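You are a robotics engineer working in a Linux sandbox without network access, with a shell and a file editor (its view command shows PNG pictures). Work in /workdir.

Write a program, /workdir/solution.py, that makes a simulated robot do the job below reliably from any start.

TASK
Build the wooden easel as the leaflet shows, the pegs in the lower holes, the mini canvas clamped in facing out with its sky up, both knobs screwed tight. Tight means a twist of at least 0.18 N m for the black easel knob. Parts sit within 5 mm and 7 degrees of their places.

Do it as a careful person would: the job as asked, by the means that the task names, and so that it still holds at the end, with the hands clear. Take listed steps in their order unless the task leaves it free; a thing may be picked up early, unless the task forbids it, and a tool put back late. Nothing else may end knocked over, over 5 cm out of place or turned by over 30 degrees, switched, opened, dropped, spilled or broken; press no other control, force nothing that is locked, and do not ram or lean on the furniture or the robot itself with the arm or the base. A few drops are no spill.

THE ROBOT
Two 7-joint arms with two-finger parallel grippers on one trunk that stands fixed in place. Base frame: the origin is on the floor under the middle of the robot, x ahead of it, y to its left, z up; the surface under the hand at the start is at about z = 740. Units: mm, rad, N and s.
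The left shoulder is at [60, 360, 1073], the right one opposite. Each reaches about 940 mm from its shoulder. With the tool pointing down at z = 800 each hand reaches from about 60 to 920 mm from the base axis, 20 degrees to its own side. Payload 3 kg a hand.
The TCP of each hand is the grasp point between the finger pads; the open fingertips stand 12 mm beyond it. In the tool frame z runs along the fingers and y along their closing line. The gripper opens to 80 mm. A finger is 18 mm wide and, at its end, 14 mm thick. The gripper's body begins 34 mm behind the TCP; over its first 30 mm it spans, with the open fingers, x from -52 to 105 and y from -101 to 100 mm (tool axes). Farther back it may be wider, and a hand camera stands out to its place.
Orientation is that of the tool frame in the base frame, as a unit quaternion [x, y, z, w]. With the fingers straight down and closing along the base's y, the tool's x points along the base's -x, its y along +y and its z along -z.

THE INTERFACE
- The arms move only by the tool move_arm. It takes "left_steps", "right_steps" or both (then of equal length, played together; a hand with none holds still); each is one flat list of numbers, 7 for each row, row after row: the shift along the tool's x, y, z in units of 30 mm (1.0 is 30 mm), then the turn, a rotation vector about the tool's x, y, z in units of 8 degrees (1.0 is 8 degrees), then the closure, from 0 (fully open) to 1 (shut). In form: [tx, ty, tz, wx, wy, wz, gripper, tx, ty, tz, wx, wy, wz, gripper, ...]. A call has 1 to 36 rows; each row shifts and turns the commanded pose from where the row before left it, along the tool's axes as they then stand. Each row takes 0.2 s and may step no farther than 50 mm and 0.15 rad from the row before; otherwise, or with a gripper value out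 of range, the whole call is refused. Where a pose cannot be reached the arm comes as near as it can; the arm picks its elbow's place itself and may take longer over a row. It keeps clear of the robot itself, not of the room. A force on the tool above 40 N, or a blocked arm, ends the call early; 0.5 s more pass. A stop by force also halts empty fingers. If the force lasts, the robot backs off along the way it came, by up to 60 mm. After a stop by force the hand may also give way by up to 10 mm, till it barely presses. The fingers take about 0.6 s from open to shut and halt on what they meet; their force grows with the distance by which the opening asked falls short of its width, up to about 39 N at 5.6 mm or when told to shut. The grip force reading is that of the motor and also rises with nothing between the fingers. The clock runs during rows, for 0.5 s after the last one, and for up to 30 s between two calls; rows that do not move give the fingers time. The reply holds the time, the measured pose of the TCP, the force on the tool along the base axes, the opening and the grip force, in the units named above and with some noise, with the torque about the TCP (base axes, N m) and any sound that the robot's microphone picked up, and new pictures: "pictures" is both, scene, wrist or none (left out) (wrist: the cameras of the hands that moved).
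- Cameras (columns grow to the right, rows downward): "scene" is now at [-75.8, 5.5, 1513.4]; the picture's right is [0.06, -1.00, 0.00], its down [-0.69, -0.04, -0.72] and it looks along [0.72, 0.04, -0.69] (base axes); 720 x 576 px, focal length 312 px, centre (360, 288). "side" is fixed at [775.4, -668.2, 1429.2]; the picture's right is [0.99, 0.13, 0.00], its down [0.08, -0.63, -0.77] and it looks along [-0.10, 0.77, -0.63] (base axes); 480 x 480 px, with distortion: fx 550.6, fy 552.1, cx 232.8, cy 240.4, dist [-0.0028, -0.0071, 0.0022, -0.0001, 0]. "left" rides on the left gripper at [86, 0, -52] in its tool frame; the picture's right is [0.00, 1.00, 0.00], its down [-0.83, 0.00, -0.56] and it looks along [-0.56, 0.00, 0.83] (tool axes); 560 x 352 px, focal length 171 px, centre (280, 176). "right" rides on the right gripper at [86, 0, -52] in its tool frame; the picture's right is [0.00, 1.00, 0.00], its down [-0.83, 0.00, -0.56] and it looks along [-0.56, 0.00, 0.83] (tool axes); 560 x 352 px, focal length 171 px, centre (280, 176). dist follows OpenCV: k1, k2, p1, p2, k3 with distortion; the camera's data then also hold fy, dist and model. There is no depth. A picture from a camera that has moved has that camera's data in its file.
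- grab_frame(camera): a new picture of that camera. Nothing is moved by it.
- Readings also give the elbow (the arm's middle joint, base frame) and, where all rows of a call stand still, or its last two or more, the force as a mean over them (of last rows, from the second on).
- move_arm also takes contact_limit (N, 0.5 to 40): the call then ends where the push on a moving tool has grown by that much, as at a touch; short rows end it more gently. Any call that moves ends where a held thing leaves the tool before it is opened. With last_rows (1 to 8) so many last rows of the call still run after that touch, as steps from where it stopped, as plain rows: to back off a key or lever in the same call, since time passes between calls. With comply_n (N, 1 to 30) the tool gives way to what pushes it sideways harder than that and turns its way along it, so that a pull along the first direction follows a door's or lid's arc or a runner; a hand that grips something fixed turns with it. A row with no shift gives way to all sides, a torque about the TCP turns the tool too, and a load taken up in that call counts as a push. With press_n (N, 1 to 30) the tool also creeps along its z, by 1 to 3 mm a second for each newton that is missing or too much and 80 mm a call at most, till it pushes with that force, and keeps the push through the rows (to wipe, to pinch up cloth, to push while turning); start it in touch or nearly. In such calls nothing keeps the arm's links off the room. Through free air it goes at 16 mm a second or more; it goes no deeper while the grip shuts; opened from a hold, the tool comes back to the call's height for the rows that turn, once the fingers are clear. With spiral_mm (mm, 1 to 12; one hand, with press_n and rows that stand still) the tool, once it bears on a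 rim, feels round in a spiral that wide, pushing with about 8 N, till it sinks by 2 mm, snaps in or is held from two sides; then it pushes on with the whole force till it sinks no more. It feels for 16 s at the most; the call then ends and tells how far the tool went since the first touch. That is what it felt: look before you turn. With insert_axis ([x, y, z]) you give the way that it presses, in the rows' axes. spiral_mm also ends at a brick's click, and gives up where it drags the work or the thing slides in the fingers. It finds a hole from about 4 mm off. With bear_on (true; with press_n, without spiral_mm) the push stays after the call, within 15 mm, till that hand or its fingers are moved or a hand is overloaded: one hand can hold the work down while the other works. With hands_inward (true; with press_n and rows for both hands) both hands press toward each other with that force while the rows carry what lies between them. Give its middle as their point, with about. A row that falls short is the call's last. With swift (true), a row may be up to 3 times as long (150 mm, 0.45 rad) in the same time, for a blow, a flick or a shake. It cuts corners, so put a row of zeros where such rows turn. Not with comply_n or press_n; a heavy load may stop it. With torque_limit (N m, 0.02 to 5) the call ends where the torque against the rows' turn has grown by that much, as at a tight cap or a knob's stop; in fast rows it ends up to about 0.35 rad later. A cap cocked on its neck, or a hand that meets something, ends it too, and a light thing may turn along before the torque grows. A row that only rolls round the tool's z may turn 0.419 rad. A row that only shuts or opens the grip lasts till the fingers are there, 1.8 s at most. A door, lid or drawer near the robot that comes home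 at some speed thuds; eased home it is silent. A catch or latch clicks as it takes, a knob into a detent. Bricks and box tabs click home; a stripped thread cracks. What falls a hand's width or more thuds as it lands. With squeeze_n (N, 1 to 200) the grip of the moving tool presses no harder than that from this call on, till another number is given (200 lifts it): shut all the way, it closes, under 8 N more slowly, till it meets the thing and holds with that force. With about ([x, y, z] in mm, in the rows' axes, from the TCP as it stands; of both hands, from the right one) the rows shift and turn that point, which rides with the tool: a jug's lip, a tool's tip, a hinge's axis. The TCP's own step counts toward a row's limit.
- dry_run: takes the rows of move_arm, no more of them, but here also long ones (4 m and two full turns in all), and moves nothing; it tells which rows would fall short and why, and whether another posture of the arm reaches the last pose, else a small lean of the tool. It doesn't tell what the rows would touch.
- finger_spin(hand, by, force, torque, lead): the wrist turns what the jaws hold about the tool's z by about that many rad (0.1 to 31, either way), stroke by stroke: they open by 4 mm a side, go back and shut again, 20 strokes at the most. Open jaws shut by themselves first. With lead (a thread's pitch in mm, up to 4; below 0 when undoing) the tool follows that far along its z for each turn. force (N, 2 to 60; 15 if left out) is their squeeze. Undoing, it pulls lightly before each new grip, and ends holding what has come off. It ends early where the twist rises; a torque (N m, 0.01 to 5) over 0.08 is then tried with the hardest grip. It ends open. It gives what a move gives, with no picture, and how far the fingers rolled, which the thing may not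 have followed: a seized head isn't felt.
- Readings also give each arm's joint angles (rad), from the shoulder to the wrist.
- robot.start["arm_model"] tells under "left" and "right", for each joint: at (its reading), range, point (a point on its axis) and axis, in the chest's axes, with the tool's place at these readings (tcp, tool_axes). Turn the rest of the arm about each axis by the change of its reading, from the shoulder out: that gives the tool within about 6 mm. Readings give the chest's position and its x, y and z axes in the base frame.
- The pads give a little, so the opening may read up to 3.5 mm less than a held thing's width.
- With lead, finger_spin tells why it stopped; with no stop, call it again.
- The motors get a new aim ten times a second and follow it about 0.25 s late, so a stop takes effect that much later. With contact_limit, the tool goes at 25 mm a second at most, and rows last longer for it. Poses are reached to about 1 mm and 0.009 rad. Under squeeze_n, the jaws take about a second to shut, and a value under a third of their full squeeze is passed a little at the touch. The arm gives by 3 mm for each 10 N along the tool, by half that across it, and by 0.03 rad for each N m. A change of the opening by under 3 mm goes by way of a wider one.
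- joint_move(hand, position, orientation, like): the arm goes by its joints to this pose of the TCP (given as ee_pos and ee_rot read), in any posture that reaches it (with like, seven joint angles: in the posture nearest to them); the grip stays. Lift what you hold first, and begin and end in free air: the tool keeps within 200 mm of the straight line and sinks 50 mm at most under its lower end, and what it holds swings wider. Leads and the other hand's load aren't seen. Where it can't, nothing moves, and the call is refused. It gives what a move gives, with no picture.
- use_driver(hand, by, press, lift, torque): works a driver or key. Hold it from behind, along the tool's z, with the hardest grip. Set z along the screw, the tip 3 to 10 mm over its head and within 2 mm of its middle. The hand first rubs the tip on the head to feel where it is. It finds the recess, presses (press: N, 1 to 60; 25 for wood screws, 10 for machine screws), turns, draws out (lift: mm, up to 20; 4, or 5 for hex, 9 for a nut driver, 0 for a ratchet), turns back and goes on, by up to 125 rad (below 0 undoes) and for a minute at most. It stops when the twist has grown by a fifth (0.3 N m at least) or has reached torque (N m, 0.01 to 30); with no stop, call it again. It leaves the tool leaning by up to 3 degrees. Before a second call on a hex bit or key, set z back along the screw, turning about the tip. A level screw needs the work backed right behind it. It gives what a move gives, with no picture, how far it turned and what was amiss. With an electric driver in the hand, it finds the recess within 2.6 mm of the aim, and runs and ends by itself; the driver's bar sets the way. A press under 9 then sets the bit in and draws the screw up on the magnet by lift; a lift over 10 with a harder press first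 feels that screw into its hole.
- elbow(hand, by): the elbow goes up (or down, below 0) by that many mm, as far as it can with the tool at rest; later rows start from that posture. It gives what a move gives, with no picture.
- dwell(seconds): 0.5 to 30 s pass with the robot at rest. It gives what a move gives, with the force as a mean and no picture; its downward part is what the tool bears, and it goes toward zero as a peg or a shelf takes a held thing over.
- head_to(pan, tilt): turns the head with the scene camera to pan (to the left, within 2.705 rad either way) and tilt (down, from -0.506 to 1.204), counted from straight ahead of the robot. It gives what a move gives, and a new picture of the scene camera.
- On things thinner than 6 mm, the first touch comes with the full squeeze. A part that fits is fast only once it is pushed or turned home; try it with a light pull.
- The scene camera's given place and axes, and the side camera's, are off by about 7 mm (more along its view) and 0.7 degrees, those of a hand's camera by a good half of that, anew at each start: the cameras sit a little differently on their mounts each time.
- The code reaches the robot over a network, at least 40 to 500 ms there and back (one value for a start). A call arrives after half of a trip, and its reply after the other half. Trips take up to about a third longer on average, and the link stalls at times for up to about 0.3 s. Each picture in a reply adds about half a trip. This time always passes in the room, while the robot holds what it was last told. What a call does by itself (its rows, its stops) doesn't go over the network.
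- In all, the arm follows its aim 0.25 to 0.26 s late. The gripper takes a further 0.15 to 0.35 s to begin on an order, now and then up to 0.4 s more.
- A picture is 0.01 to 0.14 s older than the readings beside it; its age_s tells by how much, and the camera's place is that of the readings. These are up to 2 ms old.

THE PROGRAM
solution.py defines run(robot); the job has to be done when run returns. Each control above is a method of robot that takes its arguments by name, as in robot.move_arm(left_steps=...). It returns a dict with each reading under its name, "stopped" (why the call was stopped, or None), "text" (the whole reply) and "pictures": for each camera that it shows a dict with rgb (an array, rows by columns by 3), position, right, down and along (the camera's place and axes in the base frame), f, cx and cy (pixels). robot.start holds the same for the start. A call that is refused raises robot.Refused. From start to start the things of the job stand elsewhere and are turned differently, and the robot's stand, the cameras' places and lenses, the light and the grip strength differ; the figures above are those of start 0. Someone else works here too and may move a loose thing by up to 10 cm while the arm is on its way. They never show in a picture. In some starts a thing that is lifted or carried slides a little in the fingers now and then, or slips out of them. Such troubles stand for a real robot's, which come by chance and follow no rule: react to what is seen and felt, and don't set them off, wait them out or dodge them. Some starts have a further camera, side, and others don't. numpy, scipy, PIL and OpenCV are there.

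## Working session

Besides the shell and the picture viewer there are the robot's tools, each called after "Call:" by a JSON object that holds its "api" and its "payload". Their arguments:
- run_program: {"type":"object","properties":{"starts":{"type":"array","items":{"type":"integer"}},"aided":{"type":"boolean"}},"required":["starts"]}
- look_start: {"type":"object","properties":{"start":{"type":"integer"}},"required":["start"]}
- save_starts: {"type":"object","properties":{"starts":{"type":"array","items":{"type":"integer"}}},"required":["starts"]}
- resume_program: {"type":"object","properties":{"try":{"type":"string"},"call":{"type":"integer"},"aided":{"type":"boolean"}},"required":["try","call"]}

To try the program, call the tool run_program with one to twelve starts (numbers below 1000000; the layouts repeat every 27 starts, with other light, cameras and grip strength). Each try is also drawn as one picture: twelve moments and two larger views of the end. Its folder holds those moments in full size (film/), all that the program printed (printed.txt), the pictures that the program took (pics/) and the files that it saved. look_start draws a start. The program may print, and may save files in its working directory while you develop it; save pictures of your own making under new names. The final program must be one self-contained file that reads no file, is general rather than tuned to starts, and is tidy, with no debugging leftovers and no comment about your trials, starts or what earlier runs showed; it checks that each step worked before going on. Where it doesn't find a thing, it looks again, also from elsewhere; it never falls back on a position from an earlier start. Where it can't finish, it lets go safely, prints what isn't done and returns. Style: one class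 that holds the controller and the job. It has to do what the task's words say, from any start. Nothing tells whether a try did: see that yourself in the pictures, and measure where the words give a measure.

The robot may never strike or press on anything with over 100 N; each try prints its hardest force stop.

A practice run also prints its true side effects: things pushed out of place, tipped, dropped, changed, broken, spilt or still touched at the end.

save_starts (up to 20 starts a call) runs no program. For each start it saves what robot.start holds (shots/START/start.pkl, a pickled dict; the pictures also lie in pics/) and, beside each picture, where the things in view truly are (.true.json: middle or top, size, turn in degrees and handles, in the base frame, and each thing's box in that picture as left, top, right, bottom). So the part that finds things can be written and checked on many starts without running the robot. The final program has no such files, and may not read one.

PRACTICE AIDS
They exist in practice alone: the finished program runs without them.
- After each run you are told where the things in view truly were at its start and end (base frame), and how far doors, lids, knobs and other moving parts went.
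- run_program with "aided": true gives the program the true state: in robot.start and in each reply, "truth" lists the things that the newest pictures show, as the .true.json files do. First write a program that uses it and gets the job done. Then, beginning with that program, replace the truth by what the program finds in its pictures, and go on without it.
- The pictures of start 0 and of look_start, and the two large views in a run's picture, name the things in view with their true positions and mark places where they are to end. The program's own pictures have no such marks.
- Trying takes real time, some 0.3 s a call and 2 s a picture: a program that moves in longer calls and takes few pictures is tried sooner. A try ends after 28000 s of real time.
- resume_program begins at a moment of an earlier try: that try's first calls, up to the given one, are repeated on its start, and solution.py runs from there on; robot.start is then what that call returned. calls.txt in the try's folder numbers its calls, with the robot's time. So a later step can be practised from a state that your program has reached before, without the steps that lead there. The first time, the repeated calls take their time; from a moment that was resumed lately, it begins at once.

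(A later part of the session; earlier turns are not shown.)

```bash
cd /workdir; cat v/c0.txt | tail -40; ps aux | grep python | head; wc -l src/*.py
```

```text
171 63s m 0.80 base -0.8,-0.3/0.4 -0.7,-5.4,-0.4,-0.2,-0.4,0.4 -0.9,4.6,0.0,-0.0,-0.5,-0.2
agent    11725  0.0  0.0   4320  2668 ?        S    09:27   0:00 grep python
   244 src/a_math.py
   304 src/b_parts.py
   169 src/c_looks.py
   349 src/m_motion.py
   442 src/n_vision.py
   571 src/s_job.py
  2079 total
```

```bash
cd /workdir; cat src/s_job.py | head -420
```

```text
    # ------------------------------------------------------------ taking, carrying and letting go

    def confirm(self, hand, part, spread=0):
        """Looks at a loose part and takes up its exact place; spread widens the search (mm)."""
        starts = [moved(part.pose, spread * np.array([x, y, 0])) for x, y in FEELING[:7 if spread else 1]]
        merit = self.best_of([self.look(hand)], part, starts, 2.5, 3 if spread else 1.5)
        if merit < (FOUND if part.kind in SPINS else SURE):
            self.place(part, None)
            raise RuntimeError('the %s is not where it was' % part.kind)

    def take(self, plan):
        part, hand, grip = plan.part, plan.hand, plan.grip
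        self.grip[hand], self.opening[hand], part.pose = grip, grip.opening, part.pose @ plan.spin
        at = part.pose @ grip.slack @ grip.pose
        self.travel(hand, at @ HOVER, [at])
        self.confirm(hand, part)
        part.home, at, self.at_work[hand] = part.pose, part.pose @ grip.slack @ grip.pose, True
        self.failed.append((hand, id(grip)))    # until it has worked
        if grip.mode == 'press':
            self.line(hand, moved(at, 8 * Z))
            if self.line(hand, moved(at, -6 * Z), step=1.5, contact_limit=2):
                raise RuntimeError('the fingers do not feel the %s' % part.kind)
            self.line(hand, moved(self.aim[hand], -5.5 * Z))
        else:
            self.line(hand, at @ shift(z=-32))
            if not self.line(hand, at, step=4, contact_limit=4):
                if apart(self.tool[hand], at)[0] > 3.5:
                    raise RuntimeError('the hand meets something on its way to the %s' % part.kind)
                self.line(hand, moved(self.aim[hand], 0.8 * Z))
            else:
                self.settle(hand, at)
            self.fingers(hand, 0, squeeze_n=8 if grip.mode == 'soft' else 200)
            if abs(self.width[hand] - grip.width) > (3 if grip.mode == 'firm' else 9):
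                raise RuntimeError('the fingers did not close on the %s' % part.kind)
            self.place(part, part.pose @ grip.slack)
        if part.kind not in SPINS:
            self.confirm(hand, part)
        self.in_tool[hand] = inverse(self.aim[hand]) @ part.pose
        if grip.mode == 'firm':     # the pads centre the part and square it up
            off = inverse(self.tool[hand]) @ part.pose @ grip.pose
            self.in_tool[hand] = twist(np.r_[off[:3, 3] * (1, 0, 1), rotvec(off[:3, :3]) * Y]) @ inverse(grip.pose)
        self.held[hand] = part
        self.failed.pop()
        if grip.lift and not self.line(hand, moved(self.aim[hand], grip.lift * Z), step=8):
            raise RuntimeError('the %s does not lift' % part.kind)

    def holding(self, hand, T):
        """The tool's pose with the held part at T."""
        return T @ inverse(self.in_tool[hand])

    def offset(self, hand, frame):
        return (inverse(frame) @ self.held[hand].pose)[:3, 3]

    def carry(self, hand, poses, then=()):
        tools = [self.holding(hand, T) for T in (*poses, *then)]
        if self.grip[hand].lift:
            self.travel(hand, tools[0], tools[1:])
        if len(poses) > 1 and not self.drive(hand, through([self.aim[hand], *tools[1:len(poses)]], 8, 4)):
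            raise RuntimeError('the %s was stopped on its way' % self.held[hand].kind)

    def bring(self, hand, T):
        self.line(hand, self.holding(hand, T), step=10)
        self.settle(hand, self.holding(hand, T), 0.4)

    def push(self, hand, frame, height, force, step=1.0):
        """Moves the held part along the frame's z to a height, or till it is stopped. Tells how far it got."""
        goal = moved(self.aim[hand], (height - self.offset(hand, frame)[2]) * frame[:3, 2])
        self.line(hand, goal, step, contact_limit=force)
        return self.offset(hand, frame)[2]

    def let_go(self, hand, back=45):
        grip, self.held[hand] = self.grip[hand], None
        if grip.mode == 'press':
            self.line(hand, moved(self.aim[hand], 15 * Z), step=5)
        else:
            self.fingers(hand, grip.opening, squeeze_n=200)
        self.withdraw(hand, back)

    def withdraw(self, hand, back=45):
        self.line(hand, self.aim[hand] @ shift(z=-20), step=5)
        self.line(hand, self.aim[hand] @ shift(z=20 - back))
        self.at_work[hand] = False

    def set_down(self, hand, T):
        """Lowers the held part on to the table at T, lets go and looks whether it stays there."""
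        part, level = self.held[hand], pose(T[:3, 3])
        if self.grip[hand].lift:
            self.settle(hand, self.aim[hand])
            height = self.push(hand, level, -8, 1.5 if part.kind == 'peg' else 3, 1.5 if part.kind == 'peg' else 3)
            if height > (7 if part.kind == 'peg' else 20):
                raise RuntimeError('the %s does not reach the table' % part.kind)
        self.let_go(hand, 45 if self.grip[hand].lift else 70)
        self.place(part, levelled(part.kind, T))
        self.confirm(hand, part, apart(T, part.pose)[1] // 3 if self.grip[hand].lift else 12)

    def relocate(self, plan):
        """Moves a part on the table. Tells whether there was a plan for it."""
        if plan:
            self.take(plan)
            self.carry(plan.hand, plan.way.poses[:-1], plan.way.poses[-1:])
            self.set_down(plan.hand, plan.way.poses[-1])
            self.rest(plan.hand)
        return bool(plan)

    # ------------------------------------------------------------ making room

    def on_free_table(self, part, poses, gap, more=()):
        """The gap between the part and other things at each pose; 0 where it is too small or off the table."""
        poses = np.array(poses)
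        gaps = clearance(poses, self.shape(part), self.surroundings(part) + list(more), 60 if part.kind == 'peg' else 32)
        corners = apply_all(poses, lattice(SOLIDS[part.kind]))
        return np.where((gaps >= gap) & (self.inside_table(corners).min(1) > 5), gaps, 0)

    def level_way(self, part, goal, angle, lift, cost):
        """The way that takes the part level over the table, turning by the angle; None if it is not free."""
        middle = (part.pose @ bulk(part.kind)[0])[:3, 3]
        travel = (goal @ bulk(part.kind)[0])[:3, 3] - middle
        poses = [pose(middle + t * travel + lift * Z) @ turn(Z, t * angle) @ pose(-middle) @ part.pose
                 for t in np.linspace(0, 1, 9)]
        gaps = clearance(through(poses, 10, 4), self.shape(part), self.surroundings(part), 10)
        at_start = clearance(poses[0], self.shape(part), self.surroundings(part), 10)[0]
        if gaps.min() < min(8, at_start - 0.5):
            return None
        return SimpleNamespace(poses=poses + [moved(poses[-1], -lift * Z)], cost=cost)

    def grip_cost(self, part, poses, hands=HANDS):
        """For each of the part's poses, the cost of the best grip; only plain ones count unless it has fallen over."""
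        grips = [grip for grip in grips_of(part.kind, poses[0]) if grip.cost == 0 or fallen(part.kind, poses[0])]
        costs = [self.ease(hand, part, np.array(poses) @ spin, grips) + [grip.cost for grip in grips]
                 for hand in hands for spin in spins_of(part.kind)[::3]]
        return np.min(costs, (0, 2))

    def able_hands(self, part, poses, grips):
        """The hands that can hold the part at each of the poses; failing that, both."""
        return [hand for hand in HANDS if all(
            self.ease(hand, part, T @ spins_of(part.kind)[::2], grips, True).min() < np.inf for T in poses)] or HANDS

    def open_steps(self, kind):
        return [step for step in STEPS if step.kind == kind and not self.is_done(step)]

    def later_plans(self, part, T):
        """Plans that take the part from T to each of its open seats, when the easel has got that far."""
        future = self.future()
        others = [other for other in self.known([part, self.base])
                  if other.seat is None and clearance(other.pose, SOLIDS[other.kind], future)[0] > 0]
        base, twin = copy.copy(self.base), copy.copy(part)
        base.pose, twin.pose = self.site, T
        for step in self.open_steps(part.kind):
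            trial = self.imagine(placed(self.site, built(step.number)))
            trial.base, trial.parts = base, [base, twin, *others]
            yield trial.plan_step(step, [twin])

    def spots(self, part, keep_out):
        """Ways to free places on the table from which the part can be taken easily."""
        kind = part.kind
        flat = shift() if kind in SPINS else levelled(kind, part.pose)
        length = (flat @ bulk(kind)[0])[:3, bulk(kind)[1].argmax()]
        flat = grounded(kind, turn(Z, -np.degrees(np.arctan2(length[1], length[0]))) @ flat, TABLE * Z)
        places = list(itertools.product(range(540, 801, 30), range(-560, 661, 20),
                                        [0] if kind in SPINS else [0, 90, 180, 270]))
        poses = np.array([shift(x, y) @ turn(Z, angle) @ flat for x, y, angle in places])
        gaps, middles = self.on_free_table(part, poses, 20, keep_out), middle_of(kind, poses)
        away = np.linalg.norm(middles - self.site[:3, 3], axis=1)
        stretch = np.min([np.linalg.norm((middles - self.arm[hand].points[1])[:, :2], axis=1)
                          for hand in self.able_hands(part, [part.pose], grips_of(kind, part.pose))], 0)
        costs = ((-0.08 if kind == 'upright' else 0.03) * away - gaps + 0.5 * np.maximum(stretch - 700, 0)
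                 + 0.5 * np.maximum(80 - self.inside_table(middles), 0) + 0.1 * np.maximum(middles[:, 0] - 680, 0))
        best = {tuple(np.array(places[i]) // 60): i for i in np.argsort(-costs) if gaps[i]}
        best = np.array(list(best.values()), int)
        if len(best):
            seats = [self.site @ RAIL @ step.seat for step in self.open_steps(kind) if kind == 'knob']
            hands = self.able_hands(part, seats, GRIPS[kind][:1])
            costs[best] += self.imagine(self.future()).grip_cost(part, poses[best], hands)
        good, tried = [], []
        for i in best[np.argsort(costs[best])]:
            if len(tried) == 16 or len(good) == 4 or costs[i] == np.inf:
                break
            if all(max(apart(poses[i], T)) > 35 + 4 * len(tried) for T in tried):
                tried.append(poses[i])
                if kind == 'canvas' or all(self.later_plans(part, poses[i])):
                    good.append(i)
        return [SimpleNamespace(poses=[moved(T, 45 * Z), T], cost=costs[i] + cost)
                for i in good for T, cost in self.layings(part, poses[i]) if cost < np.inf]

    def layings(self, part, T):
        """Poses, with their costs, in which to put the part down at T. A small part that has fallen over
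        may have to be turned up in stages; from a slight lean it tips the rest of the way by itself."""
        if part.kind not in SPINS:
            yield T, 0
        for tilt in TILTS.get(part.kind, ()):
            if abs(tilt) < 20 + np.degrees(np.arccos(0.999 * part.pose[2, 2])):
                poses = [grounded(part.kind, turn(Z, angle) @ turn(Y, tilt), T[:3, 3]) for angle in range(0, 360, 45)]
                rests = [levelled(part.kind, each) for each in poses]
                yield from zip(poses, self.grip_cost(part, rests) if abs(tilt) > 45 else [abs(tilt)] * len(poses))

    def draw_near(self, part):
        """Slides a part that the fingers cannot get at to where they can. Tells whether it could."""
        ways = []
        for distance, angle in itertools.product((30, 60, 100, 150, 200), ROUND):
            goal = moved(part.pose, apply(turn(Z, angle), distance * X))
            if self.on_free_table(part, [goal], 15)[0]:
                ways.append(self.level_way(part, goal, 0, 0, 0.1 * distance))
        ways = [way for way in ways if way]
        if ways:
            costs = self.grip_cost(part, [levelled(part.kind, way.poses[-1]) for way in ways])
            ways = [SimpleNamespace(poses=way.poses, cost=way.cost + cost)
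                    for way, cost in zip(ways, costs) if cost < np.inf]
        return self.relocate(self.choose(part, DRAGS.get(part.kind), ways))

    def put_aside(self, part, keep_out):
        """Moves the part to a free place. Tells whether a hand could get at it."""
        return self.relocate(self.choose(part, grips_of(part.kind, part.pose), self.spots(part, keep_out)))

    def future(self):
        """The room that the easel will take."""
        return placed(self.site, SOLIDS['base'] + built(3))

    def corridor(self):
        """The room that the base needs on its way to the site, and the hands around it there."""
        stations = np.linspace(self.base.pose[:3, 3], self.site[:3, 3], 4)
        sweep = [box((-r, -s, 0), (r, s, 60), pose(at)) for at in stations for r, s in ((145, 85), (85, 145), (120, 120))]
        return sweep * int(apart(self.base.pose, self.site)[0] > 40) + [box((-150, -140, 0), (150, 110, 300), self.site)]

    def choose_site(self):
        """A place near the robot where both hands can work on the easel, its front to the robot."""
        others = [part for part in self.known(self.group(self.base)) if part.kind not in ('upright', 'peg')]
        sites = np.array([shift(x, y, TABLE) @ turn(Z, -90) for x in range(610, 681, 10) for y in range(-60, 101, 10)])
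        gaps = clearance(sites, SOLIDS['base'], self.room + self.solids(others), 25)
        margins = np.array([self.inside_table(apply(T, lattice(SOLIDS['base']))).min() for T in sites])
        costs = 0.5 * sites[:, 0, 3] + 0.4 * np.abs(sites[:, 1, 3] + 10) - gaps + 1000 * ((gaps < 10) | (margins < 6))
        self.site = sites[np.argmin(costs)]

    def clear_site(self):
        self.choose_site()
        for _ in range(8):
            corridor = self.corridor()
            in_way = [part for kind in ('upright', 'peg') for part in self.loose(kind)
                      if clearance(part.pose, SOLIDS[part.kind], corridor)[0] < 0]
            if not (any(self.put_aside(part, corridor) for part in in_way) or any(map(self.draw_near, in_way))):
                return

    def set_base(self):
        """Brings the base to the site, if need be in several moves."""
        base = self.base
        for _ in range(6):
            self.clear_site()
            distance, angle = apart(base.pose, self.site)
            if distance < 12 and angle < 3:
                self.site = base.pose
                return
            angle = (heading(self.site) - heading(base.pose) + 180) % 360 - 180
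            angles = [angle] + [angle - np.copysign(360, angle)] * int(abs(angle) > 120)
            ways = {'carry': [], 'drag': []}
            for whole, share, turned in itertools.product(angles, (1, 0.75, 0.5, 0.3), (1, 0.7, 0.4, 0)):
                goal = moved(base.pose, share * (self.site - base.pose)[:3, 3]) @ turn(Z, turned * whole)
                cost = (1 - share) * distance + (1 - turned) * abs(whole) + 80 * (share * turned < 1)
                if self.on_free_table(base, [goal], 8)[0]:
                    lifted = (self.level_way(base, goal, turned * whole, lift, cost + lift) for lift in (12, 35, 65))
                    ways['carry'].append(next(filter(None, lifted), None))
                    ways['drag'].append(self.level_way(base, goal, turned * whole, 0, cost))
            plan = (self.choose(base, GRIPS['base'], list(filter(None, ways['carry'])))
                    or self.choose(base, DRAGS['base'], list(filter(None, ways['drag']))))
            if not self.relocate(plan):
                break
        raise RuntimeError('the base cannot be brought near')

    def gather_pegs(self):
        """Brings forward the pegs that could not be reached past the erected easel."""
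        for peg in self.loose('peg'):
            costs = [plan.grip.cost if plan else np.inf for plan in self.later_plans(peg, peg.pose)]
            if max(costs) > 30 and not self.put_aside(peg, self.corridor()) and max(costs) == np.inf:
                self.reach_past_canvas(peg)

    def reach_past_canvas(self, peg):
        """Stands the canvas on the table for a while, to get at a peg that is behind it."""
        canvas = self.loose('canvas')[0]
        home = canvas.pose
        shoulder = self.arm['right' if peg.pose[1, 3] < 0 else 'left'].points[1]
        reach = [box((-70, -70, 0), (70, 70, 200), pose(at * (1, 1, 0) + TABLE * Z))
                 for at in np.linspace(peg.pose[:3, 3], shoulder, 12)[:4]]
        if not self.put_aside(canvas, reach + grown(self.future(), 10)):
            raise RuntimeError('no hand gets at a peg')
        moved_peg = self.put_aside(peg, self.corridor() + grown(placed(home, SOLIDS['canvas']), 30))
        self.relocate(self.choose(canvas, GRIPS['canvas'], [SimpleNamespace(poses=[moved(home, 45 * Z), home], cost=0)]))
        if not moved_peg:
            raise RuntimeError('no hand gets at a peg')

    # ------------------------------------------------------------ fitting the parts

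    def rail(self):
        return self.base.pose @ RAIL

    def fitted(self, kind):
        return [part for part in self.group(self.base) if part.kind == kind]

    def is_done(self, step):
        return any(part.seat is not None and part.step is step for part in self.parts)

    def plan_step(self, step, parts):
        seat = self.rail() @ step.seat
        start = seat @ shift(0, step.aside, step.top + 16)
        ways = [SimpleNamespace(poses=[start @ turn(Z, angle), seat @ turn(Z, angle)], cost=0, turn=angle)
                for angle in step.turns]
        grips = [grip for grip in GRIPS[step.kind] if grip.fits]
        return next(filter(None, (self.choose(part, grips, ways) for part in parts)), None)

    def inspect(self, views, *more):
        """Finds how the easel and each of its parts stand, and fits further freedoms to the same views.

        Tells how well the views bear out the parts that these freedoms move."""
        group = self.group(self.base)
        for part in group[1:]:
            part.seat = part.step.seat
        self.place(self.base, self.base.pose)
        easel = self.sliding(group, 1.5, 0.7)
        plays = [self.freedom([part], part.pose @ shift(z=SOCKET / 2), *PLAY[part.kind]) for part in group[1:]]
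        loose = [play for play in plays if play.parts[0].kind in ('upright', 'peg', 'canvas')]
        mounting = dict(self.mounting)
        self.fit(views, [easel, *self.wobble(), *plays, *more], scan=[easel, *loose, *more])
        self.merits = merits = [max(self.support(views, part) for part in group[:4])]
        merits += [self.support(views, freedom.parts[0]) for freedom in more]
        self.mounting = mounting
        for part in group[1:]:
            part.seat = inverse(self.rail()) @ part.pose
        if merits[0] < FOUND:
            self.place(self.base, None)
            raise RuntimeError('the easel is not where it was')
        return min(merits)

    def take_aim(self, hand, step, closely):
        """Looks how the held part and the easel stand to each other; closely, from a second side too."""
        part, other = self.held[hand], OTHER[hand]
        ends = [apply(part.pose, 2 * Z), apply(self.rail() @ step.seat, (step.top + 1) * Z)]
        second = self.peer(other, ends, np.outer((1, -1), self.tool[hand][:3, 1])) if closely else self.look(other)
        in_fingers = self.freedom([part], self.tool[hand], (1.5, 0.3, 1.5), (0.2, 1, 0.2))
        if self.inspect([second, self.look(hand)], in_fingers) < FOUND:
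            raise RuntimeError('the %s does not lie in the fingers as it should' % part.kind)
        self.in_tool[hand] = inverse(self.tool[hand]) @ part.pose

    def opening_for(self, step):
        """The step's seat, set off by as much as the uprights lean where the part meets them."""
        rail, x = self.rail(), step.seat[0, 3]
        if step.kind == 'upright':
            return rail @ step.seat
        height = apply(step.seat, step.gate * Z)[2]
        tops = np.array(sorted(apply(part.seat, (SOCKET + height) * Z).tolist() for part in self.fitted('upright')))
        share = 0.5 + x / 120
        off = (1 - share) * tops[0] + share * tops[1] - (x, 0, height)
        across = tops[1] - tops[0]
        return rail @ shift(*off[:2]) @ turn(Z, np.degrees(np.arctan2(across[1], across[0])) * (x == 0)) @ step.seat

    def thread(self, hand, step, angle, places):
        """Feels for the opening and pushes the held part home. Tells whether it got there."""
        mouth, seat = self.opening_for(step), self.rail() @ step.seat
        gate = step.gate
        for x, y in step.feel * np.array(places):
            self.bring(hand, mouth @ shift(x, y, step.top + 4) @ turn(Z, angle))
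            height = self.push(hand, mouth, gate - 3, 3, 1 if step.top - gate < 10 else 2)
            if height < gate:
                break
            if height > step.top + 4:
                raise RuntimeError('something is in the way of the %s' % step.kind)
            self.push(hand, mouth, step.top + 4, 8, 4)
        else:
            return False
        if step.kind == 'knob':
            return self.screw(hand)
        if gate > 60:       # the uprights guide it from here
            self.line(hand, self.holding(hand, seat @ shift(z=8)), step=5, contact_limit=step.force)
        for force in (1, 1.6, 2.4):
            if self.push(hand, seat, -5, force * step.force, 1.5) < 3.5:
                return True
            self.push(hand, seat, self.offset(hand, seat)[2] + 2, 8)
        return False

    def plug(self, hand, step, angle):
        """Sets an upright into its socket: one corner first, then straightened against two walls."""
        socket = self.rail() @ step.seat @ shift(z=SOCKET) @ turn(Z, angle)
        toward = np.sign(apply(self.in_tool[hand], [X, Y])[:, 2] - self.in_tool[hand][2, 3] + 1e-3)
        side = -toward * (1, 1) if abs(self.in_tool[hand][2, 0]) > 0.5 else -toward

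        def corner_at(inward, height, lean, **options):
            T = socket @ pose((*side * inward, height)) @ turn((-side[1], side[0], 0), lean) @ pose((*-8 * side, 0))
            self.line(hand, self.holding(hand, T), **options)
            return apply(inverse(socket) @ self.held[hand].pose, (*8 * side, 0))

        corner_at(4.5, 4, 12)
        corner = corner_at(4.5, -5, 12, step=2, contact_limit=2)
        corner_at(10, corner[2] - 0.5, 12, step=2)
        corner = corner_at(10, corner[2] - 6, 12, step=2, contact_limit=3)
        corner_at(corner[:2] * side, corner[2] - 1.5, 0, step=3, degrees=2)
        return corner_at(8.3, -SOCKET - 7, 0, step=3, contact_limit=step.force)[2] < 4 - SOCKET

    def screw(self, hand):
        """Takes a new grip, true to the stud, and turns the knob down till it is tight."""
        knob, self.held[hand] = self.held[hand], None
        self.fingers(hand, self.grip[hand].opening)
        self.settle(hand, knob.pose @ self.grip[hand].pose, 0.4)
        for _ in range(5):
            reply = self.note(self.robot.finger_spin(hand=hand, by=16, force=15, torque=0.25, lead=1.0))
            self.aim[hand] = self.tool[hand]
            if 'torque asked for' in (reply['stopped'] or ''):
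                return True
        raise RuntimeError('the knob does not come tight')

    def fit_part(self, step):
        """One step of the leaflet: fetches a part, fits it and looks whether it sits."""
        if self.is_done(step):
            return
        for _ in range(5):
            parts = self.loose(step.kind)
            if not parts:
                raise RuntimeError('the %s is not to be seen' % step.kind)
            plan = self.plan_step(step, parts)
            if plan:
                break
            if not (self.put_aside(parts[0], self.corridor()) or self.draw_near(parts[0])):
                raise RuntimeError('no hand gets at the %s' % step.kind)
        else:
```

```bash
cd /workdir; sed -n 420,571p src/s_job.py; cat b.sh; cat x_cap.py
```

```text
        else:
            raise RuntimeError('the %s cannot be brought to its place' % step.kind)
        part, hand = plan.part, plan.hand
        self.take(plan)
        self.carry(hand, plan.way.poses[:1], plan.way.poses[1:])
        for again, places in enumerate([FEELING[:1] + FEELING[:7]] * 2 + [FEELING] * 2):
            self.take_aim(hand, step, again or step.kind in SPINS)
            if (self.plug(hand, step, plan.way.turn) if step.kind == 'upright'
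                    else self.thread(hand, step, plan.way.turn, places)):
                break
            self.push(hand, self.rail() @ step.seat, step.top + 10, 15, 4)
            self.bring(hand, plan.way.poses[0])
        else:
            raise RuntimeError('the %s does not go in' % step.kind)
        self.let_go(hand)
        if not self.sits([self.look(each) for each in HANDS], part, step, FOUND):
            raise RuntimeError('the %s does not sit in its place' % part.kind)
        self.rest(hand)

    def sits(self, views, part, step, least):
        """Whether the views show the part at the step's seat. If so, it counts as fitted."""
        part.seat, part.step = step.seat, step
        self.place(self.base, self.base.pose)
        merit = self.inspect(views, self.freedom([part], part.pose, (0, 0, 2), (0, 0, 0)))
        if merit < least or apart(part.seat, step.seat)[0] > 4.5:
            part.seat = part.pose = None
        return part.seat is not None

    def approach(self, part, pushes, hands=HANDS):
        """Brings closed fingertips before a fitted part. Tells the hand, and its pose with the part at its seat."""
        part.pose = self.rail() @ part.step.seat
        plan = self.choose(part, pushes, [SimpleNamespace(poses=[part.pose], cost=0)], hands)
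        if plan is None:
            raise RuntimeError('no hand gets at the %s' % part.kind)
        hand, push = plan.hand, part.step.seat @ plan.grip.pose
        self.opening[hand] = 0.0
        self.travel(hand, self.rail() @ push @ HOVER, [self.rail() @ push])
        self.inspect([self.look(each) for each in HANDS])
        self.settle(hand, self.rail() @ push @ HOVER)
        self.at_work[hand], self.grip[hand] = True, None
        return hand, self.rail() @ push

    def centre_canvas(self):
        """Pushes the canvas to the middle from both sides."""
        for side in ('one side', 'other side'):
            hand, at = self.approach(self.fitted('canvas')[0], PUSHES[side])
            if self.line(hand, at @ shift(z=-5), step=2, contact_limit=5):
                self.aim[hand] = self.tool[hand]
                self.line(hand, at, step=1.5, contact_limit=5)
            short = apart(self.tool[hand], at)[0]
            self.withdraw(hand)
            self.rest(hand)
            if short > 4:
                raise RuntimeError('the canvas does not slide to the middle')

    def press_peg(self, peg, hand, slope):
        """Taps a peg home. A rising push frees one that the ledge's weight has jammed."""
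        hand, at = self.approach(peg, PUSHES['head'], [hand])
        rise = slope * self.rail()[:3, 2]
        self.line(hand, at @ shift(z=-18))
        for _ in range(4):
            self.aim[hand] = self.tool[hand]
            self.line(hand, moved(at @ shift(z=-10), -4 * rise))
            self.line(hand, moved(at @ shift(z=6), 10 * rise), step=1.5, contact_limit=12)
            short = -(inverse(at) @ self.tool[hand])[2, 3]
            if short < 1.5:
                break
        self.withdraw(hand)
        if short > 4.5:
            raise RuntimeError('a peg does not go home')

    def press_pegs(self, *slopes):
        """Pushes home the pegs, which creep out while a knob is turned. One hand holds the easel down."""
        self.holder = OTHER[self.holder]
        holder, at = self.approach(self.fitted('crown')[0], PUSHES['top'], [self.holder])
        self.line(holder, at @ shift(z=-10))
        if self.line(holder, at @ shift(z=8), step=1.5, contact_limit=2):
            raise RuntimeError('the fingers do not feel the crown')
        self.drive(holder, [self.aim[holder]] * 6, press_n=15, bear_on=True)
        self.aim[holder] = self.tool[holder]
        for slope, peg in itertools.product(slopes, self.fitted('peg')):
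            self.press_peg(peg, OTHER[holder], slope)
        self.rest(OTHER[holder])
        self.withdraw(holder)
        self.rest(holder)
        self.holder = OTHER[holder]

    def look_over(self):
        """Looks from both sides whether every part sits in its place."""
        middle = [apply(peg.pose, 47 * Z) for peg in self.fitted('peg')] + [apply(self.rail(), (0, -30, 150))]
        sights = [self.peer(hand, middle, [self.base.pose[:3, :3] @ (0.7 * OUTWARD[hand], 1, -0.2)]) for hand in HANDS]
        self.inspect(sights)
        for part in self.group(self.base)[1:]:
            distance, angle = apart(part.seat, part.step.seat)
            DEBUG2(self, sights, part, distance, angle)
            if distance > 7 or angle > 7:
                raise RuntimeError('the %s does not sit in its place' % part.kind)

    # ------------------------------------------------------------ the job

    def find_parts(self):
        if not self.surveys:
            self.survey()
        if self.missing():
            raise RuntimeError('not to be seen: ' + ', '.join(part.kind for part in self.missing()))

    def clear_hands(self, anywhere):
        """Puts back what a hand still holds, or down where it is, and takes the arms out of the way."""
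        for hand in sorted(HANDS, key=lambda hand: self.tool[hand][0, 3], reverse=True):
            self.aim[hand] = self.tool[hand]
            part = self.held[hand]
            if part and anywhere:
                self.line(hand, moved(self.aim[hand], -self.tool[hand][2, 3] * Z + TABLE * Z), step=5, contact_limit=3)
            elif part and self.grip[hand].lift:
                self.carry(hand, [moved(part.home, 45 * Z)], [part.home])
                self.set_down(hand, part.home)
            if self.at_work[hand]:
                (self.let_go if self.grip[hand] else self.withdraw)(hand)
            self.rest(hand)

    def attempt(self, action, *arguments):
        try:
            action(*arguments)
        except (RuntimeError, self.robot.Refused) as trouble:
            print('Trouble:', trouble)
            return False
        return True

    def run(self, first=0):
        tasks = [('finding the parts', self.find_parts), ('setting up the base', self.set_base),
                 ('gathering the pegs', self.gather_pegs)]
        tasks += [('fitting the ' + step.kind, self.fit_part, step) for step in STEPS]
        tasks.insert(-1, ('pushing the pegs home', self.press_pegs, 0.3))
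        tasks += [('centring the canvas', self.centre_canvas), ('pushing the pegs home', self.press_pegs, 0.3, 0),
                  ('the last look', self.look_over)]
        for i, (_, *task) in enumerate(tasks):
            if i < first: continue
            self.TASK(i)
            self.failed = []
            for _ in range(6):
                if self.attempt(*task):
                    break
                any(self.attempt(self.clear_hands, anywhere) for anywhere in (False, False, True, True))
                self.attempt(self.survey)
            else:
                print('Not done:', ', '.join(task[0] for task in tasks[i:]))
                return
        print('The easel is built.')


def run(robot):
    Easel(robot).run()
cat src/*.py dev.py "$@" > solution.py
_att=Dev.attempt
def att(s,*a):
    ok=_att(s,*a); s.bad=getattr(s,'bad',0)+(not ok)
    s.row=0 if ok and a[0].__name__ not in('survey','clear_hands') else getattr(s,'row',0)+(not ok)
    if s.bad>=CAP or s.row>=4 or s.reply['t']>4500: log('CAP'); raise SystemExit
    return ok
Dev.attempt=att; CAP=5
_run0=run
def run(robot):
    try: _run0(robot)
    except SystemExit: pass
```

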